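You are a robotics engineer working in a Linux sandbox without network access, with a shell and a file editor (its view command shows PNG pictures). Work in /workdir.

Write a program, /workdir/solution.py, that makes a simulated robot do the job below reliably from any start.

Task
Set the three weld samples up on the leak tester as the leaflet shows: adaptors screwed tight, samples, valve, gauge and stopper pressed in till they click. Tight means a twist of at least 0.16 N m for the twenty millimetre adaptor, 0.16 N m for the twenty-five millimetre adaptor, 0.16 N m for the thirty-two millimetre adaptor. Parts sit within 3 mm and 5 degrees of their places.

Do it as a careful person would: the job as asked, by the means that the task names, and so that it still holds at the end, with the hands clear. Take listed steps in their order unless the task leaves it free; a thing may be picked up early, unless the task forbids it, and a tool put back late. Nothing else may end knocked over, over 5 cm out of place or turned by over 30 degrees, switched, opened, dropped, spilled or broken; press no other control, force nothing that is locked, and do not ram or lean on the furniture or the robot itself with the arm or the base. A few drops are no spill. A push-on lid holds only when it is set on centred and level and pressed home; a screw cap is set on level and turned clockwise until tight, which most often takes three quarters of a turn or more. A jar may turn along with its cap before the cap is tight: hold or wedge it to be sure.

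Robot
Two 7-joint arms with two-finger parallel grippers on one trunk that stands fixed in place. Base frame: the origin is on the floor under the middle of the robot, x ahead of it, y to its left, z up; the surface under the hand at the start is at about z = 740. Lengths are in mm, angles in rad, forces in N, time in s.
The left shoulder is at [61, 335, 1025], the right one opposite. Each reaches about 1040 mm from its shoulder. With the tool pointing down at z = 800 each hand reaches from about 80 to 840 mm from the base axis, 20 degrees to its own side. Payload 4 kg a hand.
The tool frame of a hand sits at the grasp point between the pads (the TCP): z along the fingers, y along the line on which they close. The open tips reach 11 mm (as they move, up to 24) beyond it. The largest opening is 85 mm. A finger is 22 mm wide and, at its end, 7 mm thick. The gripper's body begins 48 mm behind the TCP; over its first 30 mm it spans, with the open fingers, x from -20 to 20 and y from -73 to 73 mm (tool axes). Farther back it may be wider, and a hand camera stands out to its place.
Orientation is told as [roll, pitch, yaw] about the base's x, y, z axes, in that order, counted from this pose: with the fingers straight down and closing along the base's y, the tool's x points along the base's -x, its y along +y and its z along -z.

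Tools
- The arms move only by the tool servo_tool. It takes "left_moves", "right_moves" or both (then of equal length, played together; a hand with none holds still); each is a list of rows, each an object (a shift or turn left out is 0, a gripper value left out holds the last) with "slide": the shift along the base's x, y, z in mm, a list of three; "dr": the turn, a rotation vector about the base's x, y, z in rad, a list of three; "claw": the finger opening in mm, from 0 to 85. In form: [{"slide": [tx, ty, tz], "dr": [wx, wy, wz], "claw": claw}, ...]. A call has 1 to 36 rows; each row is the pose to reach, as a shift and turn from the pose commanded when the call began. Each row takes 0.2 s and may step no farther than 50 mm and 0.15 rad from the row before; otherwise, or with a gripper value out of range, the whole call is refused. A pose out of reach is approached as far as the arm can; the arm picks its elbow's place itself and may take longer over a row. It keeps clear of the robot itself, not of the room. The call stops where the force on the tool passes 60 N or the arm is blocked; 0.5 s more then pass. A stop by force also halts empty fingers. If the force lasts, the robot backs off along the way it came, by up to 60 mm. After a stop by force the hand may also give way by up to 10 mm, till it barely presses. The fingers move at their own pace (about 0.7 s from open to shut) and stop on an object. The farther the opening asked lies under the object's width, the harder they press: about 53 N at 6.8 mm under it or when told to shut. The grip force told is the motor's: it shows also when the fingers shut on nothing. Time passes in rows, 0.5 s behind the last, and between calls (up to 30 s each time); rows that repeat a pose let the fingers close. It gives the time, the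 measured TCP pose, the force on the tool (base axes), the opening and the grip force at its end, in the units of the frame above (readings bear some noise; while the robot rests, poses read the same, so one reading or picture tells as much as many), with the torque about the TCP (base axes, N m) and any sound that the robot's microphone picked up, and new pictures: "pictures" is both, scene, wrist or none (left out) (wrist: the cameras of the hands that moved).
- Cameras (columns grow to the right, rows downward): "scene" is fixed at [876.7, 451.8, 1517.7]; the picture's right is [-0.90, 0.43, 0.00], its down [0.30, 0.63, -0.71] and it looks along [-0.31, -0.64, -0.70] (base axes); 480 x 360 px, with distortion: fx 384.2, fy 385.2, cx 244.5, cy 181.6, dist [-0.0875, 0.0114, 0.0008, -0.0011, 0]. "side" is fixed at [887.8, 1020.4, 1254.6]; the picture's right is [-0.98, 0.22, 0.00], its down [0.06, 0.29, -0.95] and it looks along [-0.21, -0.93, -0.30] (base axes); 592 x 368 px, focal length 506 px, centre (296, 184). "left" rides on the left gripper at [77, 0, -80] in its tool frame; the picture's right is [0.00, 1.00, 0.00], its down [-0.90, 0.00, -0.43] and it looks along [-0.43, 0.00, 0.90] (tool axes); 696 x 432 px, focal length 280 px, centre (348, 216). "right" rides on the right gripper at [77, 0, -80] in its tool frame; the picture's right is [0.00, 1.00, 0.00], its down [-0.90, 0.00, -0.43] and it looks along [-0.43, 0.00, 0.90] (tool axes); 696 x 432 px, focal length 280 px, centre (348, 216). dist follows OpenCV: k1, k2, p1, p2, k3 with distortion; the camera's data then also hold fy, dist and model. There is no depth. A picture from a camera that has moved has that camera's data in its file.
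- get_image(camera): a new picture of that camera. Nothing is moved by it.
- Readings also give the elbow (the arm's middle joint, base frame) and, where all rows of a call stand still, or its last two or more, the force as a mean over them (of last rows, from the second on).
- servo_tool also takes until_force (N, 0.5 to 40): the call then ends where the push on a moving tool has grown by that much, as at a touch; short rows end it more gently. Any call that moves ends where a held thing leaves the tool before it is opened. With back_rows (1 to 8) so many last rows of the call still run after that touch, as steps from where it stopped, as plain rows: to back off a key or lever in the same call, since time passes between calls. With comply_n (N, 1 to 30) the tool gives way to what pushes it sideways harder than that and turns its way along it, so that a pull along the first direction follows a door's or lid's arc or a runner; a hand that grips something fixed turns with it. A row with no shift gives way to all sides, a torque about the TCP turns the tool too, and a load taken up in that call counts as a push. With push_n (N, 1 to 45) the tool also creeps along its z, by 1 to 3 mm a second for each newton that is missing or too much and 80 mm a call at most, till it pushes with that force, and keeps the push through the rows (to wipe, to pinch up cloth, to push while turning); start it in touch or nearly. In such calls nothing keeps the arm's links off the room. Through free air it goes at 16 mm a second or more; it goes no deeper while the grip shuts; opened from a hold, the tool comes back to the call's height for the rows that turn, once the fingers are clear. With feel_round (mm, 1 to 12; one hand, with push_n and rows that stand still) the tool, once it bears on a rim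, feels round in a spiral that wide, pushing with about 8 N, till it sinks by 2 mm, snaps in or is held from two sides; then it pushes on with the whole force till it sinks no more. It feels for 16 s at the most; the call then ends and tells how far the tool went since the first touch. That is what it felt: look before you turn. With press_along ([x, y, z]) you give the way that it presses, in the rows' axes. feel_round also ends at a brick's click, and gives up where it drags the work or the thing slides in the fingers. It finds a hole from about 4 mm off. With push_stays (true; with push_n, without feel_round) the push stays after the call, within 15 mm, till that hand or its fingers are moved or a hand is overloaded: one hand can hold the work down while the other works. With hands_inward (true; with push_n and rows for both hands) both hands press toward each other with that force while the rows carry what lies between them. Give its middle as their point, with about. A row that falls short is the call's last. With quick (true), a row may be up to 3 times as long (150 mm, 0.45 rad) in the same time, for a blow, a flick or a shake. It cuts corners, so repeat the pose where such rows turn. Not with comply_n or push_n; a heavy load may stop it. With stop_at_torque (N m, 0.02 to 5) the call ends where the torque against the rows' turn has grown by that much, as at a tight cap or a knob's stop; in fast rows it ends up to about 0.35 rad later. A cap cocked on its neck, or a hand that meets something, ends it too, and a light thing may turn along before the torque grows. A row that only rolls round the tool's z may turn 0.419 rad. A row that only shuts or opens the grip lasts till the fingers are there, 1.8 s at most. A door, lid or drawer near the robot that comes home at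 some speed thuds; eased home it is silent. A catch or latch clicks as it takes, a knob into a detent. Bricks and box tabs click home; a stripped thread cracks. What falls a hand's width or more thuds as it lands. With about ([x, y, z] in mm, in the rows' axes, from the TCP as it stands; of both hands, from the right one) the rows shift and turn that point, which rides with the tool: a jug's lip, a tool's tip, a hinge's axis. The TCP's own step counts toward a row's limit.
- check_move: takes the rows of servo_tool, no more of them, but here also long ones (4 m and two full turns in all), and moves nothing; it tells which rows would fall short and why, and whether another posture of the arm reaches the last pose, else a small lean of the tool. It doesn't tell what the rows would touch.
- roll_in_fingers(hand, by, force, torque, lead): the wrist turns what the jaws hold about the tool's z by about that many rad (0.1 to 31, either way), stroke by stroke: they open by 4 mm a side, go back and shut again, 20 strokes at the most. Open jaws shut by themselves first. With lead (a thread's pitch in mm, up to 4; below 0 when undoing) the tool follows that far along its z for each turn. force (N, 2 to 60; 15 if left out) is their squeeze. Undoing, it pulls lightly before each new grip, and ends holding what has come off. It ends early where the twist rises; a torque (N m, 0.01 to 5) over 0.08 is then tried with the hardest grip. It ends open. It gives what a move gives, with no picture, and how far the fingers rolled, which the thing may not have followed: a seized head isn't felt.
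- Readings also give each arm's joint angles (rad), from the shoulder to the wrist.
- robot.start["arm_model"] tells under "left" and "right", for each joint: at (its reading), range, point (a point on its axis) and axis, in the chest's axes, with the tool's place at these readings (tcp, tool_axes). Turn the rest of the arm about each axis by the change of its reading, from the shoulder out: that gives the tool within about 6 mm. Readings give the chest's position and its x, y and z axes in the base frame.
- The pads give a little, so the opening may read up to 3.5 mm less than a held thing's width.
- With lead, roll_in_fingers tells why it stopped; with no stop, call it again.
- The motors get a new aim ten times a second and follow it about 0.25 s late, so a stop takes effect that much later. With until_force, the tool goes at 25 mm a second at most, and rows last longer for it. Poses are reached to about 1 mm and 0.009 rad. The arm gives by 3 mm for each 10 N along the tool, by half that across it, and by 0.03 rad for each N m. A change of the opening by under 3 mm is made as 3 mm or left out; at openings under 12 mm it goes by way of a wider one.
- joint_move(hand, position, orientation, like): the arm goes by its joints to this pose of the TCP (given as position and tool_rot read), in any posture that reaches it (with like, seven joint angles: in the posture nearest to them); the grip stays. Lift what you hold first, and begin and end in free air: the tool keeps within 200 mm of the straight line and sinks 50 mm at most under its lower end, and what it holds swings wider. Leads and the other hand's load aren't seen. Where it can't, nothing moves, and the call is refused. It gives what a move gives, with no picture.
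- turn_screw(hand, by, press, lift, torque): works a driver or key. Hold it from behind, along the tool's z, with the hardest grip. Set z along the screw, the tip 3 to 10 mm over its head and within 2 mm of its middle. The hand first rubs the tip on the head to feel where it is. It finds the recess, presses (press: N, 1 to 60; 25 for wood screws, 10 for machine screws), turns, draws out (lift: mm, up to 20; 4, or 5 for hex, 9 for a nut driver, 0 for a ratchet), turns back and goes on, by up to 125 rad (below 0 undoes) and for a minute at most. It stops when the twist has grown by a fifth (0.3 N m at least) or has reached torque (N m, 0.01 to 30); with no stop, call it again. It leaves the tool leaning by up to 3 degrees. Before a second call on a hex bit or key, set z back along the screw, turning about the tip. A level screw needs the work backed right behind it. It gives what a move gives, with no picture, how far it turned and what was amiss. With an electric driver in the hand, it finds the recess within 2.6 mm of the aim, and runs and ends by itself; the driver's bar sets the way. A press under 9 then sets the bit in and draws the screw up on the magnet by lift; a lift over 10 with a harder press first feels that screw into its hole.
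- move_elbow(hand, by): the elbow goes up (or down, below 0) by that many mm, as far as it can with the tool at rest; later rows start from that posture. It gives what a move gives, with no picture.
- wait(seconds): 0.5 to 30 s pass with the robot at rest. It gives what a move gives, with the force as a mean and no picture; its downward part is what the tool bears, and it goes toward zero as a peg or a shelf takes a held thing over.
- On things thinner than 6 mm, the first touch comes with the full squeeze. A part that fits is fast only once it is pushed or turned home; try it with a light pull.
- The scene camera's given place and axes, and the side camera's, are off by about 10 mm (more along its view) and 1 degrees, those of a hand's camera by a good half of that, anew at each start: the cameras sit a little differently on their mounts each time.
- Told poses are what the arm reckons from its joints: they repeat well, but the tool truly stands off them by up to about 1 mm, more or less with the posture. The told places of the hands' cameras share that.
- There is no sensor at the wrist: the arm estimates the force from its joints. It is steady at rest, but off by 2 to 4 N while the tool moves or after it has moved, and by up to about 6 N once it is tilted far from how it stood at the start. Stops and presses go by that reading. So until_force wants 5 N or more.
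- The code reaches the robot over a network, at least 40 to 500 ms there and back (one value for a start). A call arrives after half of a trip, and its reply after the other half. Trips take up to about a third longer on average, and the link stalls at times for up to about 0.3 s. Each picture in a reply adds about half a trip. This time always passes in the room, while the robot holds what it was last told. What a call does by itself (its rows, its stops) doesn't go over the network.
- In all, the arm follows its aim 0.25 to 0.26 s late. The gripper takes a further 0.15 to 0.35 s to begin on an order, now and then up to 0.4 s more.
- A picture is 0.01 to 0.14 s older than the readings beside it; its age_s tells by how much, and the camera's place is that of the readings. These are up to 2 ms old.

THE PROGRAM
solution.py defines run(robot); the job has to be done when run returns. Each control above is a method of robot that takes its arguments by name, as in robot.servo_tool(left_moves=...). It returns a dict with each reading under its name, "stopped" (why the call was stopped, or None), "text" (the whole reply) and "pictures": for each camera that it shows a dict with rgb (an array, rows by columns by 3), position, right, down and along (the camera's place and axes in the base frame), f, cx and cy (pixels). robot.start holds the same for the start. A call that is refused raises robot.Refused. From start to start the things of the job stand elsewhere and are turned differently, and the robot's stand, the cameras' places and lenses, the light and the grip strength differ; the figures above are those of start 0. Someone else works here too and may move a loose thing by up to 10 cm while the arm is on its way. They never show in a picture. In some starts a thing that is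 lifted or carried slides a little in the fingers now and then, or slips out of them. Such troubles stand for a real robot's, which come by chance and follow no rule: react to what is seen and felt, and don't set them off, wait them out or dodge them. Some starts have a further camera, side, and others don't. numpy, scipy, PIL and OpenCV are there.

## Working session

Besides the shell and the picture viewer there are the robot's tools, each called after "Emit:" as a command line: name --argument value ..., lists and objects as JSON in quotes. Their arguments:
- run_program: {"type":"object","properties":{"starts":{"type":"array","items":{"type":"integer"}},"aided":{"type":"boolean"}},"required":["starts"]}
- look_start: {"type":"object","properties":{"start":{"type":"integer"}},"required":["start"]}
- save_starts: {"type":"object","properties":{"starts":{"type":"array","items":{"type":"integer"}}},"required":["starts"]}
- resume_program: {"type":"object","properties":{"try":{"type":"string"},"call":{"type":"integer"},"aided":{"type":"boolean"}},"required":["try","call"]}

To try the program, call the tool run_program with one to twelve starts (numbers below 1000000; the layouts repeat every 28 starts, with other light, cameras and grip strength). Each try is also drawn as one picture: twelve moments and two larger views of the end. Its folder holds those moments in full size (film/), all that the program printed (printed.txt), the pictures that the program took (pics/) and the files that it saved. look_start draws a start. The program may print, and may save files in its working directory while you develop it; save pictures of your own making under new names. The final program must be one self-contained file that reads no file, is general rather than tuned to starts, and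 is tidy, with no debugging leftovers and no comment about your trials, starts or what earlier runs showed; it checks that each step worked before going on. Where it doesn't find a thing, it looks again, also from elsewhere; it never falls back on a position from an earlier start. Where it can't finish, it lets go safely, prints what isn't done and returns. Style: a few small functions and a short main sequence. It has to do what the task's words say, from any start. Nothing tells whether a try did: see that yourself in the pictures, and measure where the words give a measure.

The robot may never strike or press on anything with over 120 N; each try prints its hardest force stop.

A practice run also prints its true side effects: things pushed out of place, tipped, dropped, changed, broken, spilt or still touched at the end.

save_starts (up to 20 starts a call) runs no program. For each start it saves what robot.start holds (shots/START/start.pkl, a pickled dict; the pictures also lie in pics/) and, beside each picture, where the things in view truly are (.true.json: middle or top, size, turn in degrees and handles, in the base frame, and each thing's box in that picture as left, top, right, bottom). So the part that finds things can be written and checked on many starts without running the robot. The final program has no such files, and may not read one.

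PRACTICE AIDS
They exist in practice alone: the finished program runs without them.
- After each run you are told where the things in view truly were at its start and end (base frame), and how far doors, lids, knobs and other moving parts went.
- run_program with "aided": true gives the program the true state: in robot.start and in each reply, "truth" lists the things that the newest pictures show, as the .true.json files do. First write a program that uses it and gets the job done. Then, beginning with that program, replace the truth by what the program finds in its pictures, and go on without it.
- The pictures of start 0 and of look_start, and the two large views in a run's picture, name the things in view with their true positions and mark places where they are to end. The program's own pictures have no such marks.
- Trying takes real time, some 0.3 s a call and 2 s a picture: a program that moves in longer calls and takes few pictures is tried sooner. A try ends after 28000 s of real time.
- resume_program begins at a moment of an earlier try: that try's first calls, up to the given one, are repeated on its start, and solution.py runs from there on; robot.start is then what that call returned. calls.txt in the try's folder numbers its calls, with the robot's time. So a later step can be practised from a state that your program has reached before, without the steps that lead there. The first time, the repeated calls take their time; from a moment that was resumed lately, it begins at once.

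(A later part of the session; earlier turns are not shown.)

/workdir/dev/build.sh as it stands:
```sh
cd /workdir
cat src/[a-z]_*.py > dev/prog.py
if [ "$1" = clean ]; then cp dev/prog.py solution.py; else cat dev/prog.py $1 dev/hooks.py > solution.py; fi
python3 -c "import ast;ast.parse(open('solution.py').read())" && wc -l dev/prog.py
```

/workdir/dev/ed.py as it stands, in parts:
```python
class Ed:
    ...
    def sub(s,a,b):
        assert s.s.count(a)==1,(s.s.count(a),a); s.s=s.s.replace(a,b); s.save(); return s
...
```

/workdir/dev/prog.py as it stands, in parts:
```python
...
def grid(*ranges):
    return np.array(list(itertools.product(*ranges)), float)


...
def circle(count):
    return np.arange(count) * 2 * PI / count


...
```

```bash
cd /workdir; cat src/d_arm.py src/e_cell.py
```

```text
# ---------------------------------------------------------------- the arms

JOINT_MARGINS = np.array([[0.1, 0.1, 0.9, 0.2, 0.3, 2.17, 0.2], [0.1, 0.1, 0.9, 0.1, 0.3, 0.06, 0.2]])
READY = np.array([0.1, 0, 1.6, 0, 1.44])  # joints 2 to 6: elbow up, hand high and pointing down
LEVELS = TABLE_HEIGHT + np.array([0, 100, 130, 160, 200, 250, 330])


class Setback(Exception):
    """A step didn't go as planned."""


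def glide(start, end, steps, long_way=0):
    """Poses on a straight line: the tool's axis swings the shortest way, and it rolls about it."""
    tilt = swing(start[:3, 2], end[:3, 2])
    rest = inv(frame(turn=tilt) @ start) @ end
    roll = np.arctan2(rest[1, 0], rest[0, 0])
    roll -= long_way * np.copysign(2 * PI, roll)
    share = np.linspace(0, 1, steps + 1)[1:]
    poses = spin(tilt, share) @ start @ spin(Z, share * roll)
    poses[:, :3, 3] = place_of(start) + np.outer(share, place_of(end) - place_of(start))
    return poses


def rows_between(start, end, long_way=0, step=45.0):
    """The glide between two poses, cut as finely as the servo's rows have to be."""
    first = glide(start, end, 100, long_way)[0]
    steps = 100 * max(norm(place_of(first) - place_of(start)) / step, norm(turn_of(first @ inv(start))) / 0.13)
    return glide(start, end, int(steps) + 1, long_way)


class Link:
    """The robot, with its newest readings and the count of the clicks that it has heard."""

    def __init__(self, robot):
        self.robot, self.reading, self.clicks = robot, robot.start, 0

    def call(self, name, **arguments):
        try:
            self.reading = getattr(self.robot, name)(**arguments)
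        except self.robot.Refused as refusal:
            raise Setback(f"{name} was refused: {refusal}")
        self.clicks += any(word in str(self.reading.get("heard")) for word in ("snap", "click"))
        return self.reading


class Arm:
    """One arm: its readings, its kinematics and its moves."""

    def __init__(self, link, side):
        self.link, self.side, self.calibrated = link, side, False
        self.model = {key: np.array(value) for key, value in link.robot.start["arm_model"][side].items()}
        self.chest, self.tool = frame(link.reading["chest position"]), frame(self.model["tcp"])
        self.chest[:3, :3] = np.transpose(link.reading["chest axes"])
        self.tool[:3, :3] = self.model["tool_axes"].T
        joints = carry(self.chest, np.r_[self.model["point"][1::2], [self.model["tcp"]]])
        self.shoulder, self.lengths = joints[0], norm(np.diff(joints, axis=0), axis=1)
        self.low, self.high = self.model["range"].T + JOINT_MARGINS * [[1], [-1]]
        self.mount, self.aim = Thing("camera mount", [], np.eye(4)), None

    def read(self, name):
        return np.array(self.link.reading[f"{self.side}_{name}"], float)

    @property
    def pose(self):
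        turn = Rotation.from_euler("xyz", self.read("tool_rot")).as_rotvec()
        return frame(self.read("position"), turn) @ spin(Y, PI)

    @property
    def angles(self):
        return self.read("joint angles")

    @property
    def gap(self):
        return float(np.clip(self.read("finger_gap"), 0, 85))

    @property
    def solids(self):
        points = self.forward(self.angles)[1]
        return [rod(points[k], points[k + 2], 55) for k in (1, 3)] + moved(self.pose, hand_solids(self.gap))

    def forward(self, angles):
        """The tool's pose, and each joint's point and axis, at these angles."""
        points, axes = self.model["point"], unit(self.model["axis"])
        turns = frame(points, (angles - self.model["at"])[:, None] * axes) @ frame(-points)
        links = np.array(list(itertools.accumulate(turns, np.matmul, initial=self.chest))[1:])
        return links[-1] @ self.tool, carry(links, points[:, None])[:, 0], (links[:, :3, :3] @ axes[..., None])[..., 0]

    def strain(self, tools):
        """How awkward the tool poses are with the elbow up; infinite where they are out of reach."""
        (upper, fore, hand), fingers = self.lengths, tools[:, :3, 2]
        wrist = place_of(tools) - hand * fingers - self.shoulder
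        far, along = norm(wrist, axis=1, keepdims=True), unit(wrist)
        ahead = np.clip((far ** 2 + upper ** 2 - fore ** 2) / (2 * far), 1 - upper, upper - 1)
        elbow = ahead * along + np.sqrt(upper ** 2 - ahead ** 2) * unit(Z - along * along[:, 2:])
        forearm, slack = wrist - elbow, upper + fore - far[:, 0]
        bend = norm(swing(forearm, fingers), axis=1)
        twist = norm(swing(np.cross(elbow, forearm), np.cross(forearm, fingers)), axis=1)
        stoop = np.sum(elbow[:, :2] * unit(wrist[:, :2]), 1)
        off_trunk = norm((self.shoulder + np.linspace(elbow, wrist, 4))[..., :2], axis=2).min(0)
        excess = [1 - slack / 50, slack / 100 - 3.5, 2 * bend - 3.2, 1.5 - 3 * bend, twist - 1.7,
                  1 - stoop / 100, 4 - off_trunk / 60]
        possible = (slack > 8) & (slack < 470) & (bend > 0.25) & (bend < 1.95) & (twist < 2.5) & (off_trunk > 160)
        return np.where(possible, np.maximum(excess, 0).sum(0), np.inf)

    def follow(self, angles, path, obstacles):
        """The joint angles as the servo leads the tool along the path, as far as the arm gets."""
        low, high = np.minimum(self.low, angles - 0.1), np.maximum(self.high, angles + 0.1)
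        (tool, points, axes), trace = self.forward(angles), []
        forearms = [np.linspace(points[3], points[5], 6)]
        for goal in path:
            jacobian = np.c_[np.cross(axes, place_of(tool) - points) / 1000, axes]
            error = np.r_[(place_of(goal) - place_of(tool)) / 1000, turn_of(goal @ inv(tool))]
            change = jacobian @ np.linalg.solve(jacobian.T @ jacobian + 2e-5 * np.eye(6), error)
            angles = angles + change
            if abs(change).max() > 0.7 or (angles < low).any() or (angles > high).any():
                break
            tool, points, axes = self.forward(angles)
            trace.append(angles)
            forearms.append(np.linspace(points[3], points[5], 6))
        room = clearance(np.array(forearms), obstacles, 75)
        return trace[:np.cumprod(room[1:] > room[0] - 10).sum()]

    def at_ease(self, angles):
        return bool((angles > self.low).all() and (angles < self.high).all())

    def route(self, start, angles, goal, obstacles, body):
        """The lowest free way for the body (points in the tool frame) and the last angles, or None."""
        for long_way in (0, 1):
            for level in LEVELS:
                up, over = (shift(Z, max(level - pose[2, 3], 0)) @ pose for pose in (start, goal))
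                across = rows_between(up, over, long_way)
                if clearance(carry(glide(up, over, 2 * len(across), long_way), body), obstacles, 20).min() < 20:
                    continue
                path = np.r_[[start], rows_between(start, up), [up], across, [over], rows_between(over, goal)]
                trace = self.follow(angles, path, obstacles)
                if len(trace) == len(path) and self.at_ease(trace[-1]):
                    return path[1:], trace[-1]
                break
        return None

    def way_back(self, obstacles, body):
        """A free way up and then straight in the joints to the ready posture, or None."""
        x, y, _ = place_of(self.pose) - self.shoulder
        for lift, roll in grid([0, 40, 80, 140, 200], [0, -1.5, 1.5]):
            rise = rows_between(self.pose, shift(Z, lift) @ self.pose)
            lifted = [self.angles, *self.follow(self.angles, rise, obstacles)][-1]
            ready = np.r_[np.clip(-np.arctan2(y, x), -0.6, 0.6), READY, np.clip(lifted[6] + roll, -2.4, 2.4)]
            poses = [self.forward(angles)[0] for angles in np.linspace(lifted, ready, 12)]
            back = np.concatenate([rows_between(*pair) for pair in zip([rise[-1]] + poses[1:], poses[1:])])
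            path = np.r_[rise, back]
            if clearance(carry(back, body), obstacles).min() > 12 and len(self.follow(self.angles, path, obstacles)) == len(path):
                return path
        return None

    def servo(self, rows, **options):
        reply = self.link.call("servo_tool", **{f"{self.side}_moves": rows}, **options)
        if reply["stopped"] or "push_n" in options:
            self.aim = None
        return reply

    def play(self, path, claw=None, **options):
        """Lead the tool along the path in one call, whose rows count from the pose last aimed at."""
        start, self.aim = self.pose if self.aim is None else self.aim, path[-1]
        fingers = {} if claw is None else {"claw": claw}
        return self.servo([{"slide": (place_of(pose) - place_of(start)).tolist(),
                            "dr": turn_of(pose @ inv(start)).tolist(), **fingers} for pose in path], **options)

    def move(self, goal, **options):
        return self.play(rows_between(self.pose, goal, step=40), **options)

    def run(self, path, claw=None):
        """Play a path through free air, and make sure that the tool gets to its end."""
        self.aim = None
        for piece in np.array_split(path, (len(path) + 19) // 20):
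            stopped = self.play(piece, claw)["stopped"]
            if stopped or norm(place_of(self.pose) - place_of(piece[-1])) > 8:
                raise Setback(f"the {self.side} hand fell short: {stopped}")

    def raise_elbow(self):
        if abs(self.angles[2]) > 0.8:
            self.link.call("move_elbow", hand=self.side, by=150)


# ---------------------------------------------------------------- the bench as it is known

SURVEY = np.array([[-80, -220, 0], [80, -220, 0], [50, 0, 0], [80, 220, 0], [-80, 220, 0], [-100, 0, 0]])
OPEN_HAND = skin(hand_solids(85), 22)
DEGREE = PI / 180


class Cell:
    """The robot at its bench, and what is known of the things there."""

    def __init__(self, robot):
        self.link = Link(robot)
        self.arms = [Arm(self.link, side) for side in ("left", "right")]
        views = [View(robot.start["pictures"][name]) for name in ("scene", "left", "right")]
        self.tester, self.leaflet = Thing("tester", TESTER, guess_bench(views)), Thing("leaflet", LEAFLET)
        adaptors = [Adaptor(self.tester, *sizes) for sizes in ((32, 46), (25, 39), (20, 34))]
        samples = [Sample(*sizes) for sizes in zip(adaptors, (32, 25, 20), (90, 96, 84), (34, 33, 32))]
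        tops = [Valve(samples[2]), Gauge(samples[1]), Stopper(samples[0])]
        self.parts = samples + adaptors + tops
        self.steps = [[step[1], step[0], step[2]] for step in (adaptors, samples, tops)]  # the middle one first
        self.arm = min(self.arms, key=lambda arm: norm(arm.shoulder - place_of(self.tester.pose)))
        self.parked, self.views, self.table_colour = None, [], {}

    def things(self, *without):
        things = [thing for thing in [self.tester] + self.parts if thing not in without]
        return moved(self.tester.pose, FITTINGS) + [solid for thing in things for solid in thing.solids]

    def scenery(self, *without):
        """What a camera may see."""
        return self.things(*without) + moved(self.tester.pose, TABLE) + self.leaflet.solids

    def obstacles(self, *without):
        """What the hands have to keep off, apart from each other."""
        leaflet = [] if self.leaflet.pose is None else moved(self.leaflet.pose, LEAFLET_ROOM)
        return self.things(*without) + moved(self.tester.pose, ROOM) + leaflet + ROBOT

    def other(self, arm):
        return self.arms[arm is self.arms[0]]

    def change_cost(self, arm):
        return 0.0 if arm is self.arm else 0.5 if arm.calibrated else 1.0

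    def wander(self, arm, goals, costs):
        """Take the open hand to the best of the goals, high over the table; tell whether it got there."""
        arm.raise_elbow()
        obstacles = self.obstacles() + moved(self.tester.pose, UNSEEN) + self.other(arm).solids
        costs = costs + arm.strain(goals) + 0.15 * norm(turn_of(goals @ inv(arm.pose)), axis=1)
        costs[clearance(carry(goals, OPEN_HAND), obstacles, 25) < 25] = np.inf
        for goal in goals[cheapest(costs, 30)]:
            way = arm.route(arm.pose, arm.angles, goal, obstacles, OPEN_HAND)
            if way:
                arm.run(way[0], 85)
                return True
        return False

    def withdraw(self, arm):
        """Take the empty hand back from the work, with the elbow up."""
        path = arm.way_back(self.obstacles() + self.other(arm).solids, skin(hand_solids(arm.gap), 15))
        if path is not None:
            arm.run(path)
        else: print("NO WAY BACK", arm.angles)  # DEV
        arm.raise_elbow()

    def park(self, arm):
        """Take the hand out to its own side."""
        far, bearing, roll = grid([240, 300], [0.2, 0.45, 0.7], circle(8)).T
        spots = frame(arm.shoulder + 50 * Z) @ spin(Z, np.sign(arm.shoulder[1]) * bearing) @ shift(X, far)
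        if not self.wander(arm, spots @ spin(Z, roll) @ spin(Y, PI), -2 * bearing):
            raise Setback(f"the {arm.side} hand has no way aside")

    def work_with(self, arm):
        if self.parked is not self.other(arm):
            self.park(self.other(arm))
        self.arm, self.parked = arm, self.other(arm)

    def photo(self, arm):
        view = View(arm.servo([{}], pictures="wrist")["pictures"][arm.side], arm)
        spots = carry(self.tester.pose, grid(range(-220, 100, 12), range(-365, 370, 12), [0]))
        spots = spots[view.shows(spots, self.things())]
        if len(spots) > 20:
            self.table_colour[arm] = np.median(sample(view.rgb, view.project(spots)), 0)
        view.learn_colours(self.table_colour.get(arm, np.full(3, 128)))
        return view

    def look(self, arm, targets, distance, earlier=()):
        """Pictures of the targets, each from a side that the others don't have."""
        views, (tilt, side, roll) = [], grid([0.05, 0.3, 0.55, 0.8], circle(10), circle(8)).T
        for target in targets:
            cameras = frame(target) @ spin(Z, side) @ spin(Y, PI - tilt) @ spin(Z, roll) @ shift(Z, -distance)
            goals = cameras @ inv(CAMERA)
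            costs = np.where(goals[:, 2, 2] < -0.5, 0.5 * tilt, np.inf)
            for view in [*earlier, *views]:
                costs += 0.6 * np.exp(-(norm(turn_of(cameras @ inv(view.told)), axis=1) / 0.8) ** 2)
                costs += 0.6 * np.exp(-(norm(place_of(cameras) - place_of(view.told), axis=1) / 120) ** 2)
            if self.wander(arm, goals, costs):
                views.append(self.photo(arm))
        return views

    def calibrate(self, arm, views):
        """Fit the tester, the leaflet and the way the arm's camera sits on its mount to the views."""
        tester, leaflet, others = self.tester, self.leaflet, self.things(self.tester)
        mount = (arm.mount, np.eye(4), [4, 4, 8] + 3 * [DEGREE / 2])
        if leaflet.pose is None:
            fit([tester], views, [], [(tester, tester.pose, [20, 20, 0, 0, 0, 8 * DEGREE])], (25, 20, 12, 8))
        fit([tester], views, others, [(tester, tester.pose, [10, 10, 0, 0, 0, 3 * DEGREE]), mount], (12, 8, 6, 4, 3))
        leaflet.pose = tester.pose @ shift(X, 212)
        loose = (leaflet, leaflet.pose, [25, 40, 0, 0, 0, 5 * DEGREE])
        fit([leaflet], views, self.things(), [loose], (40, 30, 20, 12, 8, 4, 2))
        bench = Thing("bench", TESTER + TABLE, tester.pose)
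        loose = (bench, bench.pose, [3, 3, 0.1, 0, 0, DEGREE])
        quality = fit([bench], views, others + leaflet.solids, [loose, mount], (4, 3, 2, 2))
        tester.pose, arm.calibrated = bench.pose, quality > 0.3
        print("calibrated", arm.side, len(views), round(quality, 2))  # DEV
        if not arm.calibrated:
            raise Setback("the tester isn't where it seemed to be")

    def table_cells(self):
        """Places on the table, and on what is fixed to it."""
        cells = grid(range(-235, 330, 5), range(-395, 400, 5), [0])
        share = np.minimum(cast(1e5 * Z, cells, TESTER[:1] + FITTINGS)[0], 1)
        return carry(self.tester.pose, cells + np.outer(1e5 * (1 - share), Z))

    def confirm(self, part):
        """See whether a fitted part is still home."""
        home = part.pose = frame(place_of(part.seat) - place_of(part.pose)) @ part.pose
        quality = fit([part], self.views, self.scenery(part), [(part, home, [1, 1, 1, 0, 0, 0])], (4, 3, 2))
        print("  seen", part.name, round(quality, 2), place_of(part.pose) - place_of(home))  # DEV
        part.pose, part.done = home, quality > 0.12

    def find(self, parts):
        for part in parts:
            quality = search(part, self.views, self.scenery(part), self.table_cells())
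            print("  found", part.name, round(quality, 2), None if part.pose is None else part.middle)  # DEV
            if quality < 0.18:
                part.pose = None

    def survey(self, arm):
        """Look the whole table over, and again from elsewhere if a part isn't found."""
        self.work_with(arm)
        targets = carry(self.tester.pose, SURVEY)
        self.views = self.look(arm, targets, 420, self.views)
        if len(self.views) < 3:
            raise Setback(f"the {arm.side} hand can't look the table over")
        self.calibrate(arm, self.views)
        for part in itertools.chain(*self.steps):
            if part.done:
                self.confirm(part)
        self.find([part for part in self.parts if not part.done])
        if any(part.pose is None for part in self.parts):
            self.views += self.look(arm, targets, 360, self.views)
            self.find([part for part in self.parts if part.pose is None])
```

```bash
cd /workdir; cat src/f_plan.py
```

```text
# ---------------------------------------------------------------- planning a part's move

HOVER = 55.0
Move = namedtuple("Move", "cost arm part grip hold goal")


def tilt_cost(downward, steepest=1.65):
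    tilt = np.arccos(np.clip(downward, -1, 1))
    return np.where(tilt < steepest, 0.5 * tilt ** 2, np.inf)


def rate(cell, part, grip, poses, holds, costs):
    """Add to the costs (one for each arm) how awkward it is to hold the part so at these poses.

    Gives the indices of the best ones that leave the hand free to come and go, and their costs."""
    obstacles, tools = cell.obstacles(part), poses @ holds
    costs = costs + np.transpose([arm.strain(tools) for arm in cell.arms])
    index, tightness = np.arange(len(tools)), np.zeros(len(tools))
    for thinning, count in ((13, 15000), (1, 700)):
        index = index[cheapest(costs[index].min(1) + tightness[index], count)]
        if len(index):
            fingers = clearance(carry(tools[index], grip.fingers[::thinning]), obstacles, 7)
            body = clearance(carry(tools[index], grip.body[::thinning]), obstacles, 25)
            lifted = inv(poses[index]) @ shift(Z, np.array([[6], [16], [30]])) @ tools[index]
            own = clearance(carry(lifted, grip.open_pads[::thinning]), part.shape).min(0)
            tightness[index] = (7 - fingers) / 8 + (25 - body) / 30
            index = index[(fingers > 1.5) & (body > 6) & (own > 1.5)]
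    return index, costs[index] + tightness[index, None]


def pair_up(cell, part, grip, goals, holds, costs):
    """The moves that leave the hand free at their goals, of those that do so at their start."""
    index, costs = rate(cell, part, grip, goals, holds, costs + [cell.change_cost(arm) for arm in cell.arms])
    return [Move(cost, arm, part, grip, holds[row], goals[row])
            for row, both in zip(index, costs) for arm, cost in zip(cell.arms, both) if cost < np.inf]


def moves(cell, part, grip, goals, goal_costs, steepest):
    """The moves by which this grip can take the part to one of the goals."""
    fingers = grip.holds[:, :3, 2]
    placing = goal_costs + tilt_cost(-fingers @ goals[:, 2, :3].T, steepest)
    picking = grip.costs + tilt_cost(-fingers @ part.pose[2, :3], 1.1) + placing.min(1)
    poses = np.broadcast_to(part.pose, grip.holds.shape)
    picks, costs = rate(cell, part, grip, poses, grip.holds, picking[:, None])
    rows, ends = np.nonzero(np.isfinite(placing[picks]))
    extra = placing[picks[rows], ends] - placing.min(1)[picks[rows]]
    return pair_up(cell, part, grip, goals[ends], grip.holds[picks[rows]], costs[rows] + extra[:, None])


def laden(move):
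    """Points on the hand and the part that it holds, in the tool frame."""
    return np.r_[move.grip.hand, carry(inv(move.hold), move.part.skin[::7])]


def choose(cell, options):
    """The best of the moves for which the arm has a way, or None."""
    failed = set()
    for move in sorted(options, key=lambda move: move.cost):
        arm, pick, place = move.arm, move.part.pose @ move.hold, move.goal @ move.hold
        coming, going = ((arm, *np.round(pose[:3] * [2.5, 2.5, 2.5, 0.01]).flat) for pose in (pick, place))
        if coming in failed or going in failed or len(failed) > 40:
            continue
        parked = cell.other(arm).solids if arm is cell.arm else []
        way = arm.route(arm.pose, arm.angles, shift(Z, HOVER) @ pick, cell.obstacles() + parked, move.grip.hand)
        if way and arm.route(pick, way[1], place, cell.obstacles(move.part) + parked, laden(move)):
            return move
        failed.add(going if way else coming)
    return None


def plan(cell, part, goals, goal_costs, steepest=1.65):
    return choose(cell, [move for grip in part.grips for move in moves(cell, part, grip, goals, goal_costs, steepest)])


def plan_fitting(cell, part):
    """The best move of the part straight to its seat; the gauge's dial should look to the front."""
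    heading = turn_of(cell.tester.pose)[2]
    askew = circle(24) - PI
    costs = (askew != 0) * (1.5 + 0.2 * abs(askew)) * isinstance(part, Gauge)
    goals = part.seat @ spin(Z, heading + PI + askew)
    return plan(cell, part, goals, costs, 0.3 if isinstance(part, Adaptor) else 1.65)


def lowest(tools, grip):
    """The height of the gripper's lowest point at each of the tool poses."""
    return (tools[:, 2, :3] @ np.r_[grip.fingers, grip.body].T).min(1) + tools[:, 2, 3]


def handy_hold(grip, attitude):
    """The hold by which a part that rests so on a bare table is best taken and stood up."""
    tools, fingers = attitude @ grip.holds, grip.holds[:, :3, 2]
    costs = grip.costs + tilt_cost(-tools[:, 2, 2]) + tilt_cost(-fingers[:, 2]) + abs(tools[:, 2, 1])
    return grip.holds[np.argmin(np.where(lowest(tools, grip) > 3, costs, np.inf))]


def plan_clearing(cell, part):
    """The best move of the part to another free place, from where it will be handy to take."""
    standing, _, lying = part.rests
    squat, upright = isinstance(part, (Adaptor, Stopper)), part.pose[2, 2] > 0.9
    attitudes = [(standing, 0)] if squat or upright else []
    attitudes += [] if upright else [(lying @ spin(Z, over), 3 * squat) for over in (0, PI)]
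    u, v, heading = grid(range(-190, -60, 20), range(-330, 340, 20), circle(12)).T
    spots, grip = frame(np.c_[u, v, 0 * u], np.outer(heading, Z)), part.grips[0]
    goals, goal_costs = [], []
    for attitude, cost in attitudes:
        outline, poses = carry(spots @ attitude, part.skin[::15]), cell.tester.pose @ spots @ attitude
        room = clearance(carry(poses, part.skin[::15]), cell.things(), 40)
        usable = (room > 8) & (outline[..., 0] > -205).all(1) & (abs(outline[..., 1]) < 365).all(1)
        costs = np.where(usable, cost + (40 - room) / 25 + np.hypot(u, v) / 400, np.inf)
        holds = np.broadcast_to(handy_hold(grip, attitude), poses.shape)
        index, costs = rate(cell, part, grip, poses, holds, costs[:, None])
        best = cheapest(costs.min(1), 200)[::2]
        goals, goal_costs = goals + list(poses[index[best]]), goal_costs + list(costs.min(1)[best])
    return plan(cell, part, np.array(goals), np.array(goal_costs)) if goals else None


def free_shifts(cell, part):
    """The shifts of the part along the table that run neither into a thing nor toward an edge."""
    shifts = np.multiply.outer(np.arange(0, 65, 5), spin(Z, circle(16))[:, :3, 0])
    room = clearance(carry(frame(shifts) @ part.pose, part.skin[::3]), cell.things(part) + cell.leaflet.solids, 2)
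    u, v, _ = carry(inv(cell.tester.pose), part.middle + shifts).transpose(2, 0, 1)
    inside = np.minimum(np.minimum(u + 225, 385 - abs(v)), 45)
    free = np.cumprod((room > room[0] - 1) & (inside >= inside[0]), 0) > 0
    return shifts[2:][free[2:]]


def handy_shifts(cell, part):
    """The best of the free shifts after which the fingers can get round the part, and their costs."""
    shifts, grip = free_shifts(cell, part), part.grips[0]
    tools = part.pose @ grip.holds
    costs = grip.costs + tilt_cost(-tools[:, 2, 2], 1.1)
    usable = np.flatnonzero(np.isfinite(costs) & (lowest(tools, grip) > cell.tester.pose[2, 3] + 2))
    ends, rows = pairs(range(len(shifts)), usable[::len(usable) // 400 + 1])
    costs = costs[rows] + norm(shifts[ends], axis=1) / 80
    index, costs = rate(cell, part, grip, frame(shifts[ends]) @ part.pose, grip.holds[rows], costs[:, None])
    best = np.full(len(shifts), np.inf)
    np.minimum.at(best, ends[index], costs.min(1))
    return shifts[cheapest(best, 60)], best[cheapest(best, 60)]


def touches(part, gap):
    """Tool poses with the finger tips on top of the part: flat, or leaning on their lower edge."""
    side, lean = grid(circle(24), np.arange(-6, 7) * 0.2).T
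    points, top = carry(part.pose, part.skin), place_of(part.pose @ shift(Z, part.grips[0].middle))
    top[2] = points[norm((points - top)[:, :2], axis=1) < 26, 2].max()
    return frame(top) @ spin(Z, side) @ spin(Y, PI + lean) @ shift(X, 11 * np.sign(lean)) @ shift(Z, -finger_reach(gap))


def plan_dragging(cell, part):
    """The best drag of the part under the finger tips toward a place where it can be taken.

    As far as a round part rolls, the tips have to go twice as far; they soon run off it."""
    axis, upright = part.pose[:3, 2], abs(part.pose[2, 2]) > 0.7
    tips = Fingers(upright * (2 * part.shape[-1].half[0] - 11), 0)
    tools, (shifts, costs) = touches(part, tips.width), handy_shifts(cell, part)
    across = unit(np.cross(axis, Z)) * (not upright and not isinstance(part, Gauge))
    shifts = shifts / np.maximum(abs(shifts @ across) / 18, 1)[:, None]
    ends, rows = pairs(range(len(shifts)), range(len(tools)))
    rolled = np.outer(shifts[ends] @ across, across)
    holds = inv(part.pose) @ frame(-rolled / 2) @ tools[rows]
    costs = costs[ends] + 3 * tilt_cost(-tools[rows, 2, 2]) + abs(np.sum(rolled * tools[rows, :3, 1], 1)) / 30
    index, costs = rate(cell, part, tips, np.broadcast_to(part.pose, holds.shape), holds, costs[:, None])
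    goals = frame((shifts[ends] + rolled)[index]) @ part.pose
    return choose(cell, pair_up(cell, part, tips, goals, holds[index], costs))


def shut_in(cell, part):
    """Whether the part couldn't be fitted once those of its own step and the steps before are in."""
    poses = [other.pose for other in cell.parts]
    for step in cell.steps:
        for other in step:
            other.pose = other.pose if other is part or other.done else other.seat
        if part in step:
            break
    move = plan_fitting(cell, part)
    for other, pose in zip(cell.parts, poses):
        other.pose = pose
    return move is None
```

```bash
cd /workdir; cat src/g_job.py
```

```text
# ---------------------------------------------------------------- handling a part

DOWN = [0.0, 0.0, -1.0]
PITCH, THREAD = 2.0, 6.5  # an adaptor's lead per turn, and how far it travels till it is tight


def travel(cell, arm, goal, body, *without, claw=None):
    way = arm.route(arm.pose, arm.angles, goal, cell.obstacles(*without) + cell.other(arm).solids, body)
    if not way:
        raise Setback(f"the {arm.side} hand has no free way")
    arm.run(way[0], claw)


def apart(part, one, other):
    return norm(carry(one, part.skin) - carry(other, part.skin), axis=1).max()


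def descend(arm, goal):
    """Lower the hand toward the goal till it touches something; tell how far over the goal it stays."""
    for force in (6, 7):
        if arm.pose[2, 3] > goal[2, 3] + 1.5:
            arm.move(goal, until_force=force)
            show("descend", arm, goal)  # DEV
    return arm.pose[2, 3] - goal[2, 3]


def approach(cell, move):
    """Bring the open fingers over the part, and see from there where exactly it is."""
    arm, part, known = move.arm, move.part, move.part.pose
    travel(cell, arm, shift(Z, HOVER) @ known @ move.hold, move.grip.hand, claw=move.grip.opening)
    loose = (part, frame(part.middle), [5, 5, 0, 0, 0, 0.15])
    quality = fit([part], [cell.photo(arm)], cell.scenery(part), [loose], (16, 10, 6, 4, 3, 2))
    print("  again", round(quality, 2), round(apart(part, known, part.pose), 1))  # DEV
    keep("again", cell, arm, part, known)  # DEV
    if quality < 0.12 or apart(part, known, part.pose) > 12:
        raise Setback(f"the {part.name} isn't where it was")
    arm.move(shift(Z, 35) @ part.pose @ move.hold)


def holding(move):
    return abs(move.arm.gap - move.grip.width) < 4


def shut(move):
    move.arm.servo([{"claw": move.grip.width - 8}])
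    if not holding(move):
        raise Setback(f"the fingers don't hold the {move.part.name}")


def pick(cell, move):
    approach(cell, move)
    if descend(move.arm, move.part.pose @ move.hold) > 3:
        raise Setback(f"the fingers met something on their way to the {move.part.name}")
    shut(move)


def seen_hold(cell, move, hold):
    """How the part seems to sit in the fingers, and whether that differs clearly from this hold."""
    arm, part = move.arm, move.part
    views, others = [cell.photo(arm)], cell.scenery(part)
    part.pose = expected = arm.pose @ inv(hold)
    keep("hand", cell, arm, part, expected)  # DEV
    steady = fit([part], views, others, [(part, arm.pose, [0.3, 0.3, 0.3, 0, 0.005, 0])], (3, 2, 2))
    slid = fit([part], views, others, [(part, arm.pose, [3, 0.5, 4, 0, 0.1, 0])], (20, 14, 9, 6, 4, 3, 2))
    change = inv(arm.pose) @ part.pose @ hold  # DEV
    print("  in hand", round(steady, 2), round(slid, 2), place_of(change), np.degrees(turn_of(change))[1].round(1))  # DEV
    changed = slid > max(1.3 * steady, steady + 0.08) and apart(part, expected, part.pose) > 2
    return inv(part.pose) @ arm.pose, changed


def line_up(cell, move, height):
    """Lift the part to this height over its goal; gives the move with the hold as it then is.

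    A picture from so close has a bias, so only the change since the grip is taken from it."""
    before, _ = seen_hold(cell, move, move.hold)
    for _ in range(3):
        travel(cell, move.arm, shift(Z, height) @ move.goal @ move.hold, laden(move), move.part)
        now, changed = seen_hold(cell, move, before)
        if not holding(move):
            break
        if not changed:
            return move
        move, before = move._replace(hold=move.hold @ inv(before) @ now), now
    raise Setback(f"the {move.part.name} slips in the fingers")


def take_to_goal(cell, move, height, set_down):
    """Carry the part over its goal and set it down there; failing that, put it back."""
    arm, origin = move.arm, move.part.pose
    try:
        move = line_up(cell, move, height)
        set_down(move)
    except Setback:
        move.part.pose = origin
        if holding(move):
            with suppress(Setback):
                travel(cell, arm, shift(Z, 25) @ origin @ move.hold, laden(move), move.part)
            descend(arm, shift(Z, TABLE_HEIGHT - arm.pose[2, 3]) @ arm.pose)
        raise
    move.part.pose = move.goal
    return move


def let_go(cell):
    """Open the fingers if they press on something, and take the hand up and away."""
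    arm = cell.arm
    if arm.read("grip_force") > 5:
        arm.servo([{"claw": min(arm.gap + 2 * PLAY + 1, 85)}])
    if arm.pose[2, 3] < TABLE_HEIGHT + 260:
        arm.move(shift(Z, 35) @ arm.pose, until_force=10)
    cell.withdraw(arm)


def enter(move):
    """Lower the part into its base's mouth, feeling for it if it comes down on the rim."""
    arm, goal = move.arm, move.goal @ move.hold
    if descend(arm, goal) > ENTERED:
        arm.servo([{}], push_n=10, press_along=DOWN, feel_round=5)
        show("feel", arm, goal)  # DEV
        if arm.pose[2, 3] - goal[2, 3] > ENTERED:
            raise Setback(f"the {move.part.name} doesn't go in")


def stroke(cell, move, way, height, **options):
    """Turn the hand about the adaptor's axis as far as it can; tell how far it did."""
    arm, axis = move.arm, move.part.seat
    start = turn_of(inv(axis) @ arm.pose @ inv(move.hold))[2]
    angles = way * 0.14 * np.arange(1, 37)
    heights = np.maximum(height + np.minimum(angles, 0) * PITCH / (2 * PI), 0)
    path = axis @ spin(Z, start + angles) @ shift(Z, heights) @ move.hold
    room = clearance(carry(path, move.grip.hand), cell.obstacles(move.part) + cell.other(arm).solids)
    free = path[:np.cumprod(np.isfinite(arm.strain(path)) & (room > 1.5)).sum()]
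    trace = arm.follow(arm.angles, free, cell.obstacles())
    arm.play(path[:max([row + 1 for row, joints in enumerate(trace) if arm.at_ease(joints)], default=1)], **options)
    return (way * (turn_of(inv(axis) @ arm.pose @ inv(move.hold))[2] - start) + 0.5) % (2 * PI) - 0.5


def tighten(move, idle):
    """Twist on by a little, harder each time, till the torque is well over the idle reading."""
    arm, axis = move.arm, move.part.seat
    for angle in (0.06, 0.09, 0.12):
        arm.move(axis @ spin(Z, -angle) @ inv(axis) @ arm.pose)
        if arm.read("torque")[2] - idle > 0.6:
            break


def screw(cell, move):
    """Turn the adaptor clockwise, stroke by stroke, till it bears a firm twist; tell whether it does."""
    arm, total = move.arm, 0
    height = np.clip((arm.pose - move.goal @ move.hold)[2, 3], 0, THREAD)
    for _ in range(25):
        stroke(cell, move, 1, height)
        shut(move)
        idle, turned = arm.read("torque")[2], stroke(cell, move, -1, height, stop_at_torque=0.45)
        height, total = max(height - turned * PITCH / (2 * PI), 0), total + turned
        show(f"turn {turned:.2f} {total:.1f}", arm, move.goal @ move.hold)  # DEV
        stopped = arm.link.reading["stopped"]
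        if stopped:
            tighten(move, idle)
        twist = arm.read("torque")[2]
        arm.servo([{"claw": move.grip.opening}])
        if stopped: print("   twist", idle, twist, arm.read("torque")[2], arm.link.reading.get("heard", ""))  # DEV
        if stopped and twist - arm.read("torque")[2] > 0.3:
            return True
        if total > 45:
            break
    return False


def press(move, clicks):
    """Press the part down, harder each time, till it clicks, and ease off; tell whether it did."""
    arm = move.arm
    for force in (25, 35, 45, 45):
        if arm.link.clicks == clicks:
            arm.servo([{}] * 8, push_n=force, press_along=DOWN)
            show(f"press {force}", arm, move.goal @ move.hold)  # DEV
    if arm.link.clicks == clicks:
        arm.servo([{"slide": [0, 0, -depth]} for depth in (2, 4, 6, 7, 7)])
        show("shove", arm, move.goal @ move.hold)  # DEV
    arm.servo([{}] * 8, push_n=2, press_along=DOWN)
    show("eased", arm, move.goal @ move.hold)  # DEV
    return arm.link.clicks > clicks


def fit_part(cell, move):
    """Put the part in its place and make it fast; a gauge that has yet to be turned stays loose."""
    part, clicks = move.part, cell.link.clicks
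    pick(cell, move)
    if not part.in_mouth or isinstance(part, Gauge):
        move = take_to_goal(cell, move, part.depth + 14, enter)
    if not isinstance(part, Gauge) or move.goal[:3, 0] @ cell.tester.pose[:3, 0] < -0.99:
        part.done = screw(cell, move) if isinstance(part, Adaptor) else press(move, clicks)
        if not part.done:
            raise Setback(f"the {part.name} isn't home")
        part.pose = move.goal
    let_go(cell)


def clear_part(cell, move):
    """Put the part down where it will be handier to take."""
    pick(cell, move)
    take_to_goal(cell, move, 20, lambda move: descend(move.arm, shift(Z, -3) @ move.goal @ move.hold))
    let_go(cell)


def drag_part(cell, move):
    """Drag the part along under the finger tips, and see where it has got to."""
    arm, part, way = move.arm, move.part, place_of(move.goal) - place_of(move.part.pose)
    approach(cell, move)
    descend(arm, shift(Z, -4) @ part.pose @ move.hold)
    arm.servo([{}] * 3, push_n=6, press_along=DOWN)
    rows = [{"slide": (share * way).tolist()} for share in np.linspace(0, 1, int(norm(way) / 3) + 1)]
    arm.servo(rows, push_n=6, press_along=DOWN)
    show(f"dragged {way}", arm, move.goal @ move.hold)  # DEV
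    arm.move(shift(Z, 20) @ arm.pose)
    let_go(cell)
    cell.survey(arm)


# ---------------------------------------------------------------- the job

def attempt(cell, part, planner, action):
    """Do with the part what the planner finds, or change to the arm that it needs; tell whether either."""
    move = part.pose is not None and planner(cell, part)
    if move and move.arm is not cell.arm:
        cell.work_with(move.arm)
        if not move.arm.calibrated:
            cell.survey(move.arm)
    elif move:
        print(f"{cell.link.reading['t']:.0f}", action.__name__, part.name, move.arm.side, move.grip.width, round(move.cost, 1), np.degrees(np.arccos(-np.array([part.pose @ move.hold, move.goal @ move.hold])[:, 2, 2].clip(-1, 1))).round())  # DEV
        action(cell, move)
    return bool(move)


def shift_part(cell, part):
    """Take the part to a handier place, or else drag it; tell whether there was a way."""
    part.shifts += 1
    return part.shifts <= 10 and (attempt(cell, part, plan_clearing, clear_part)
                                  or attempt(cell, part, plan_dragging, drag_part))


def make_room(cell):
    """Bring out the parts that the standing samples would shut in."""
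    for part in cell.steps[1] + cell.steps[2]:
        while not part.done and part.pose is not None and shut_in(cell, part):
            if not shift_part(cell, part):
                break


def do_step(cell, step):
    for _ in range(25):
        waiting = [part for part in step if not part.done and part.base.done]
        if not waiting:
            return
        if not (any(attempt(cell, part, plan_fitting, fit_part) for part in waiting)
                or any(shift_part(cell, part) for part in waiting)):
            break
    raise Setback("found no way to take the " + " or the ".join(part.name for part in waiting))


def work_round(cell):
    """Look the table over, and do the first step that isn't done; tell whether there was one."""
    lost = cell.views and any(part.pose is None for part in cell.parts)
    cell.survey(cell.other(cell.arm) if lost else cell.arm)
    for step in cell.steps:
        if not all(part.done for part in step):
            if step is cell.steps[1]:
                make_room(cell)
            do_step(cell, step)
            return True
    return False


def show(tag, arm, goal=None):  # DEV
    r = arm.link.reading  # DEV
    print(" ", tag, r["t"], place_of(arm.pose) - (0 if goal is None else place_of(goal)), "F", arm.read("force"), "T", arm.read("torque")[2], "gap", arm.gap, r[arm.side + "_grip_force"], (r["stopped"] or "")[17:50], r.get("heard", ""))  # DEV


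def keep(tag, cell, arm, part, pose):  # DEV
    import pickle  # DEV
    pickle.dump((tag, cell.link.reading["t"], arm.side, cell.parts.index(part), pose, cell.tester.pose, cell.leaflet.pose, [p.pose for p in cell.parts], arm.mount.pose), open("kept.pkl", "ab"))  # DEV


def run(robot):
    cell = Cell(robot)
    for _ in range(12):
        try:
            if not work_round(cell):
                break
        except Setback as setback:
            print(f"{cell.link.reading['t']:.0f} SETBACK", setback)  # DEV
            with suppress(Setback):
                let_go(cell)
    print("not done:", [part.name for part in cell.parts if not part.done])
```

```bash
cd /workdir/dev; cat t18.py; cat all.sh; cat t30.py; cat hooks.py; cat ed.py
```

```text
from bed import *
import warnings; warnings.simplefilter("ignore")
P.print=lambda *a:None
for s in ([int(x) for x in sys.argv[1].split(',') if x] if ',' in sys.argv[1] else range(28)[int(sys.argv[1])::2]):
    cell=bed(s); out=f'{s:2d}'; t=time.time()
    def survey(arm): arm.calibrated=True
    cell.survey=survey; ww=cell.work_with
    def work_with(arm):
        global out
        if arm is cell.arm: return
        try: ww(arm)
        except Setback:
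            out+=f' NOPARK{cell.arm.angles}'; sg=np.sign(cell.arm.shoulder[1]); cell.setarm(cell.arm,frame([270,1.3*cell.arm.shoulder[1],1090],PI*Y),np.array([-.18*sg,-.19,.22*sg,1.88,0,1.45,1.5])); cell.parked=cell.arm; cell.arm=arm
        out+=' |'
    cell.work_with=work_with
    def fit_part(cell,m):
        global out; out+=' '+desc(cell,m); act(cell,m); m.part.done=not isinstance(m.part,Gauge) or m.goal[:3,0]@cell.tester.pose[:3,0]<-0.99
    def clear_part(cell,m):
        global out; out+=' CLR-'+desc(cell,m); act(cell,m)
    def drag_part(cell,m):
        global out; p=m.part; way=place_of(m.goal)-place_of(p.pose); home=p.pose
        out+=' DRAG-'+desc(cell,m)+str((way@cell.tester.pose[:3,:2]).round().astype(int)); act(cell,m)
        ac=unit(np.cross(home[:3,2],Z))*(abs(home[2,2])<.7 and not isinstance(p,Gauge)); p.pose=frame(0.85*(way-ac*(way@ac)/2))@home
    P.fit_part,P.clear_part,P.drag_part=fit_part,clear_part,drag_part
    for step in cell.steps:
        try:
            if step is cell.steps[1]: make_room(cell); out+=' ;'
            do_step(cell,step)
        except Setback as e:
            todo=[p for p in step if not p.done]; out+=' STUCK:'+','.join(cell.key[p] for p in todo)
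            pickle.dump(([p.pose for p in cell.parts],cell.link.reading,cell.arm.side),open(f'cells/stuck{s}.pkl','wb'))
            for p in todo: p.pose=p.seat; p.done=True
    print(out,f'{(time.time()-t):.0f}s',flush=True)
cd /workdir/dev; export OMP_NUM_THREADS=1 OPENBLAS_NUM_THREADS=1
python3 $1 0 2 > o0.txt 2>&1 & python3 $1 1 2 > o1.txt 2>&1; wait; sort -n o0.txt o1.txt
from bed import *
import warnings; warnings.simplefilter('ignore')
s=int(sys.argv[1]); cell=bed(s); p=cell.by[sys.argv[2]]
for k in sys.argv[3:]: cell.by[k].pose=cell.by[k].seat
sh,c=handy_shifts(cell,p); print(len(free_shifts(cell,p)),len(sh),(sh@cell.tester.pose[:3,:2])[:5].round().tolist(),c[:5])
up=abs(p.pose[2,2])>.7; tips=Fingers(up*(2*p.shape[-1].half[0]-11),0); tools=touches(p,tips.width); ob=cell.obstacles(p)
for a in cell.arms:
    st=a.strain(tools); ok=np.isfinite(st)
    for t,x in zip(tools[ok],st[ok]): print(a.side,t[:3,2]@cell.tester.pose[:3,:3],round(t[2,0],1),round(x,1),clearance(carry(t[None],tips.fingers),ob),clearance(carry(t[None],tips.body),ob),bool(a.route(a.pose,a.angles,shift(Z,55)@t,cell.obstacles(),tips.hand)))


import pickle as _pk, time as _tm
class _Log:
    def __init__(s,robot):
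        s._r=robot; s.start=robot.start; s.Refused=robot.Refused; s._f=open('log.pkl','wb')
        s._put('start',{},robot.start)
    def _put(s,name,kw,r):
        r=dict(r)
        if 'pictures' in r:
            r['pictures']={k:{**{a:b for a,b in c.items() if a!='rgb'},'png':cv2.imencode('.png',np.asarray(c['rgb'])[...,::-1])[1]} for k,c in r['pictures'].items()}
        _pk.dump((name,kw,r),s._f); s._f.flush()
    def __getattr__(s,name):
        f=getattr(s._r,name)
        def call(**kw):
            r=f(**kw); s._put(name,kw,r); return r
        return call
import builtins as _b
_out=open('dev.txt','w')
def print(*a):
    _b.print(*a,file=_out,flush=True)
    if any(w in str(a) for w in ('SETBACK','not done','NO WAY','real ')): _b.print(*a)
_run=run
def run(robot):
    np.set_printoptions(precision=2,suppress=True,linewidth=170)
    t=_tm.time(); c=_tm.process_time()
    try: _run(_Log(robot))
    finally: print('real %.0f cpu %.0f'%(_tm.time()-t,_tm.process_time()-c), _tm.strftime('%H:%M:%S'))
class Ed:
    def __init__(s,p): s.p='/workdir/src/'+p; s.s=open(s.p).read()
    def sub(s,a,b):
        assert s.s.count(a)==1,(s.s.count(a),a); s.s=s.s.replace(a,b); s.save(); return s
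    def cut(s,a,z,b):
        i=s.s.index(a); j=s.s.index(z,i+1) if z else len(s.s); s.s=s.s[:i]+b+s.s[j:]; s.save(); return s
    def save(s): open(s.p,'w').write(s.s)
```

```bash
cd /workdir/dev; python3 - <<'E'
from ed import Ed
Ed('f_plan.py').sub("side, lean = grid(circle(24), np.arange(-6, 7) * 0.2).T","side, lean = grid(circle(36), np.arange(-8, 9) * 0.15).T")
E
sh build.sh; time python3 t18.py 0,
```

```text
1398 dev/prog.py
 0 a25R0:0.2(0,0) a20R0:0.3(0,0) DRAG-a32R:5.6(60,60)[-51 -21] | CLR-a32L0:3.1(50,50) a32L0:0.6(16,16) | CLR-gauR0:2.3(9,9) ; | s25L0:1.0(11,75) | s32R0:0.7(45,40) s20R0:3.1(18,75) gauR0:1.8(36,60) | valL1:2.0(29,60) | stoR1:1.1(16,16) 7s
real	0m7.793s
user	0m13.353s
sys	0m0.561s
```

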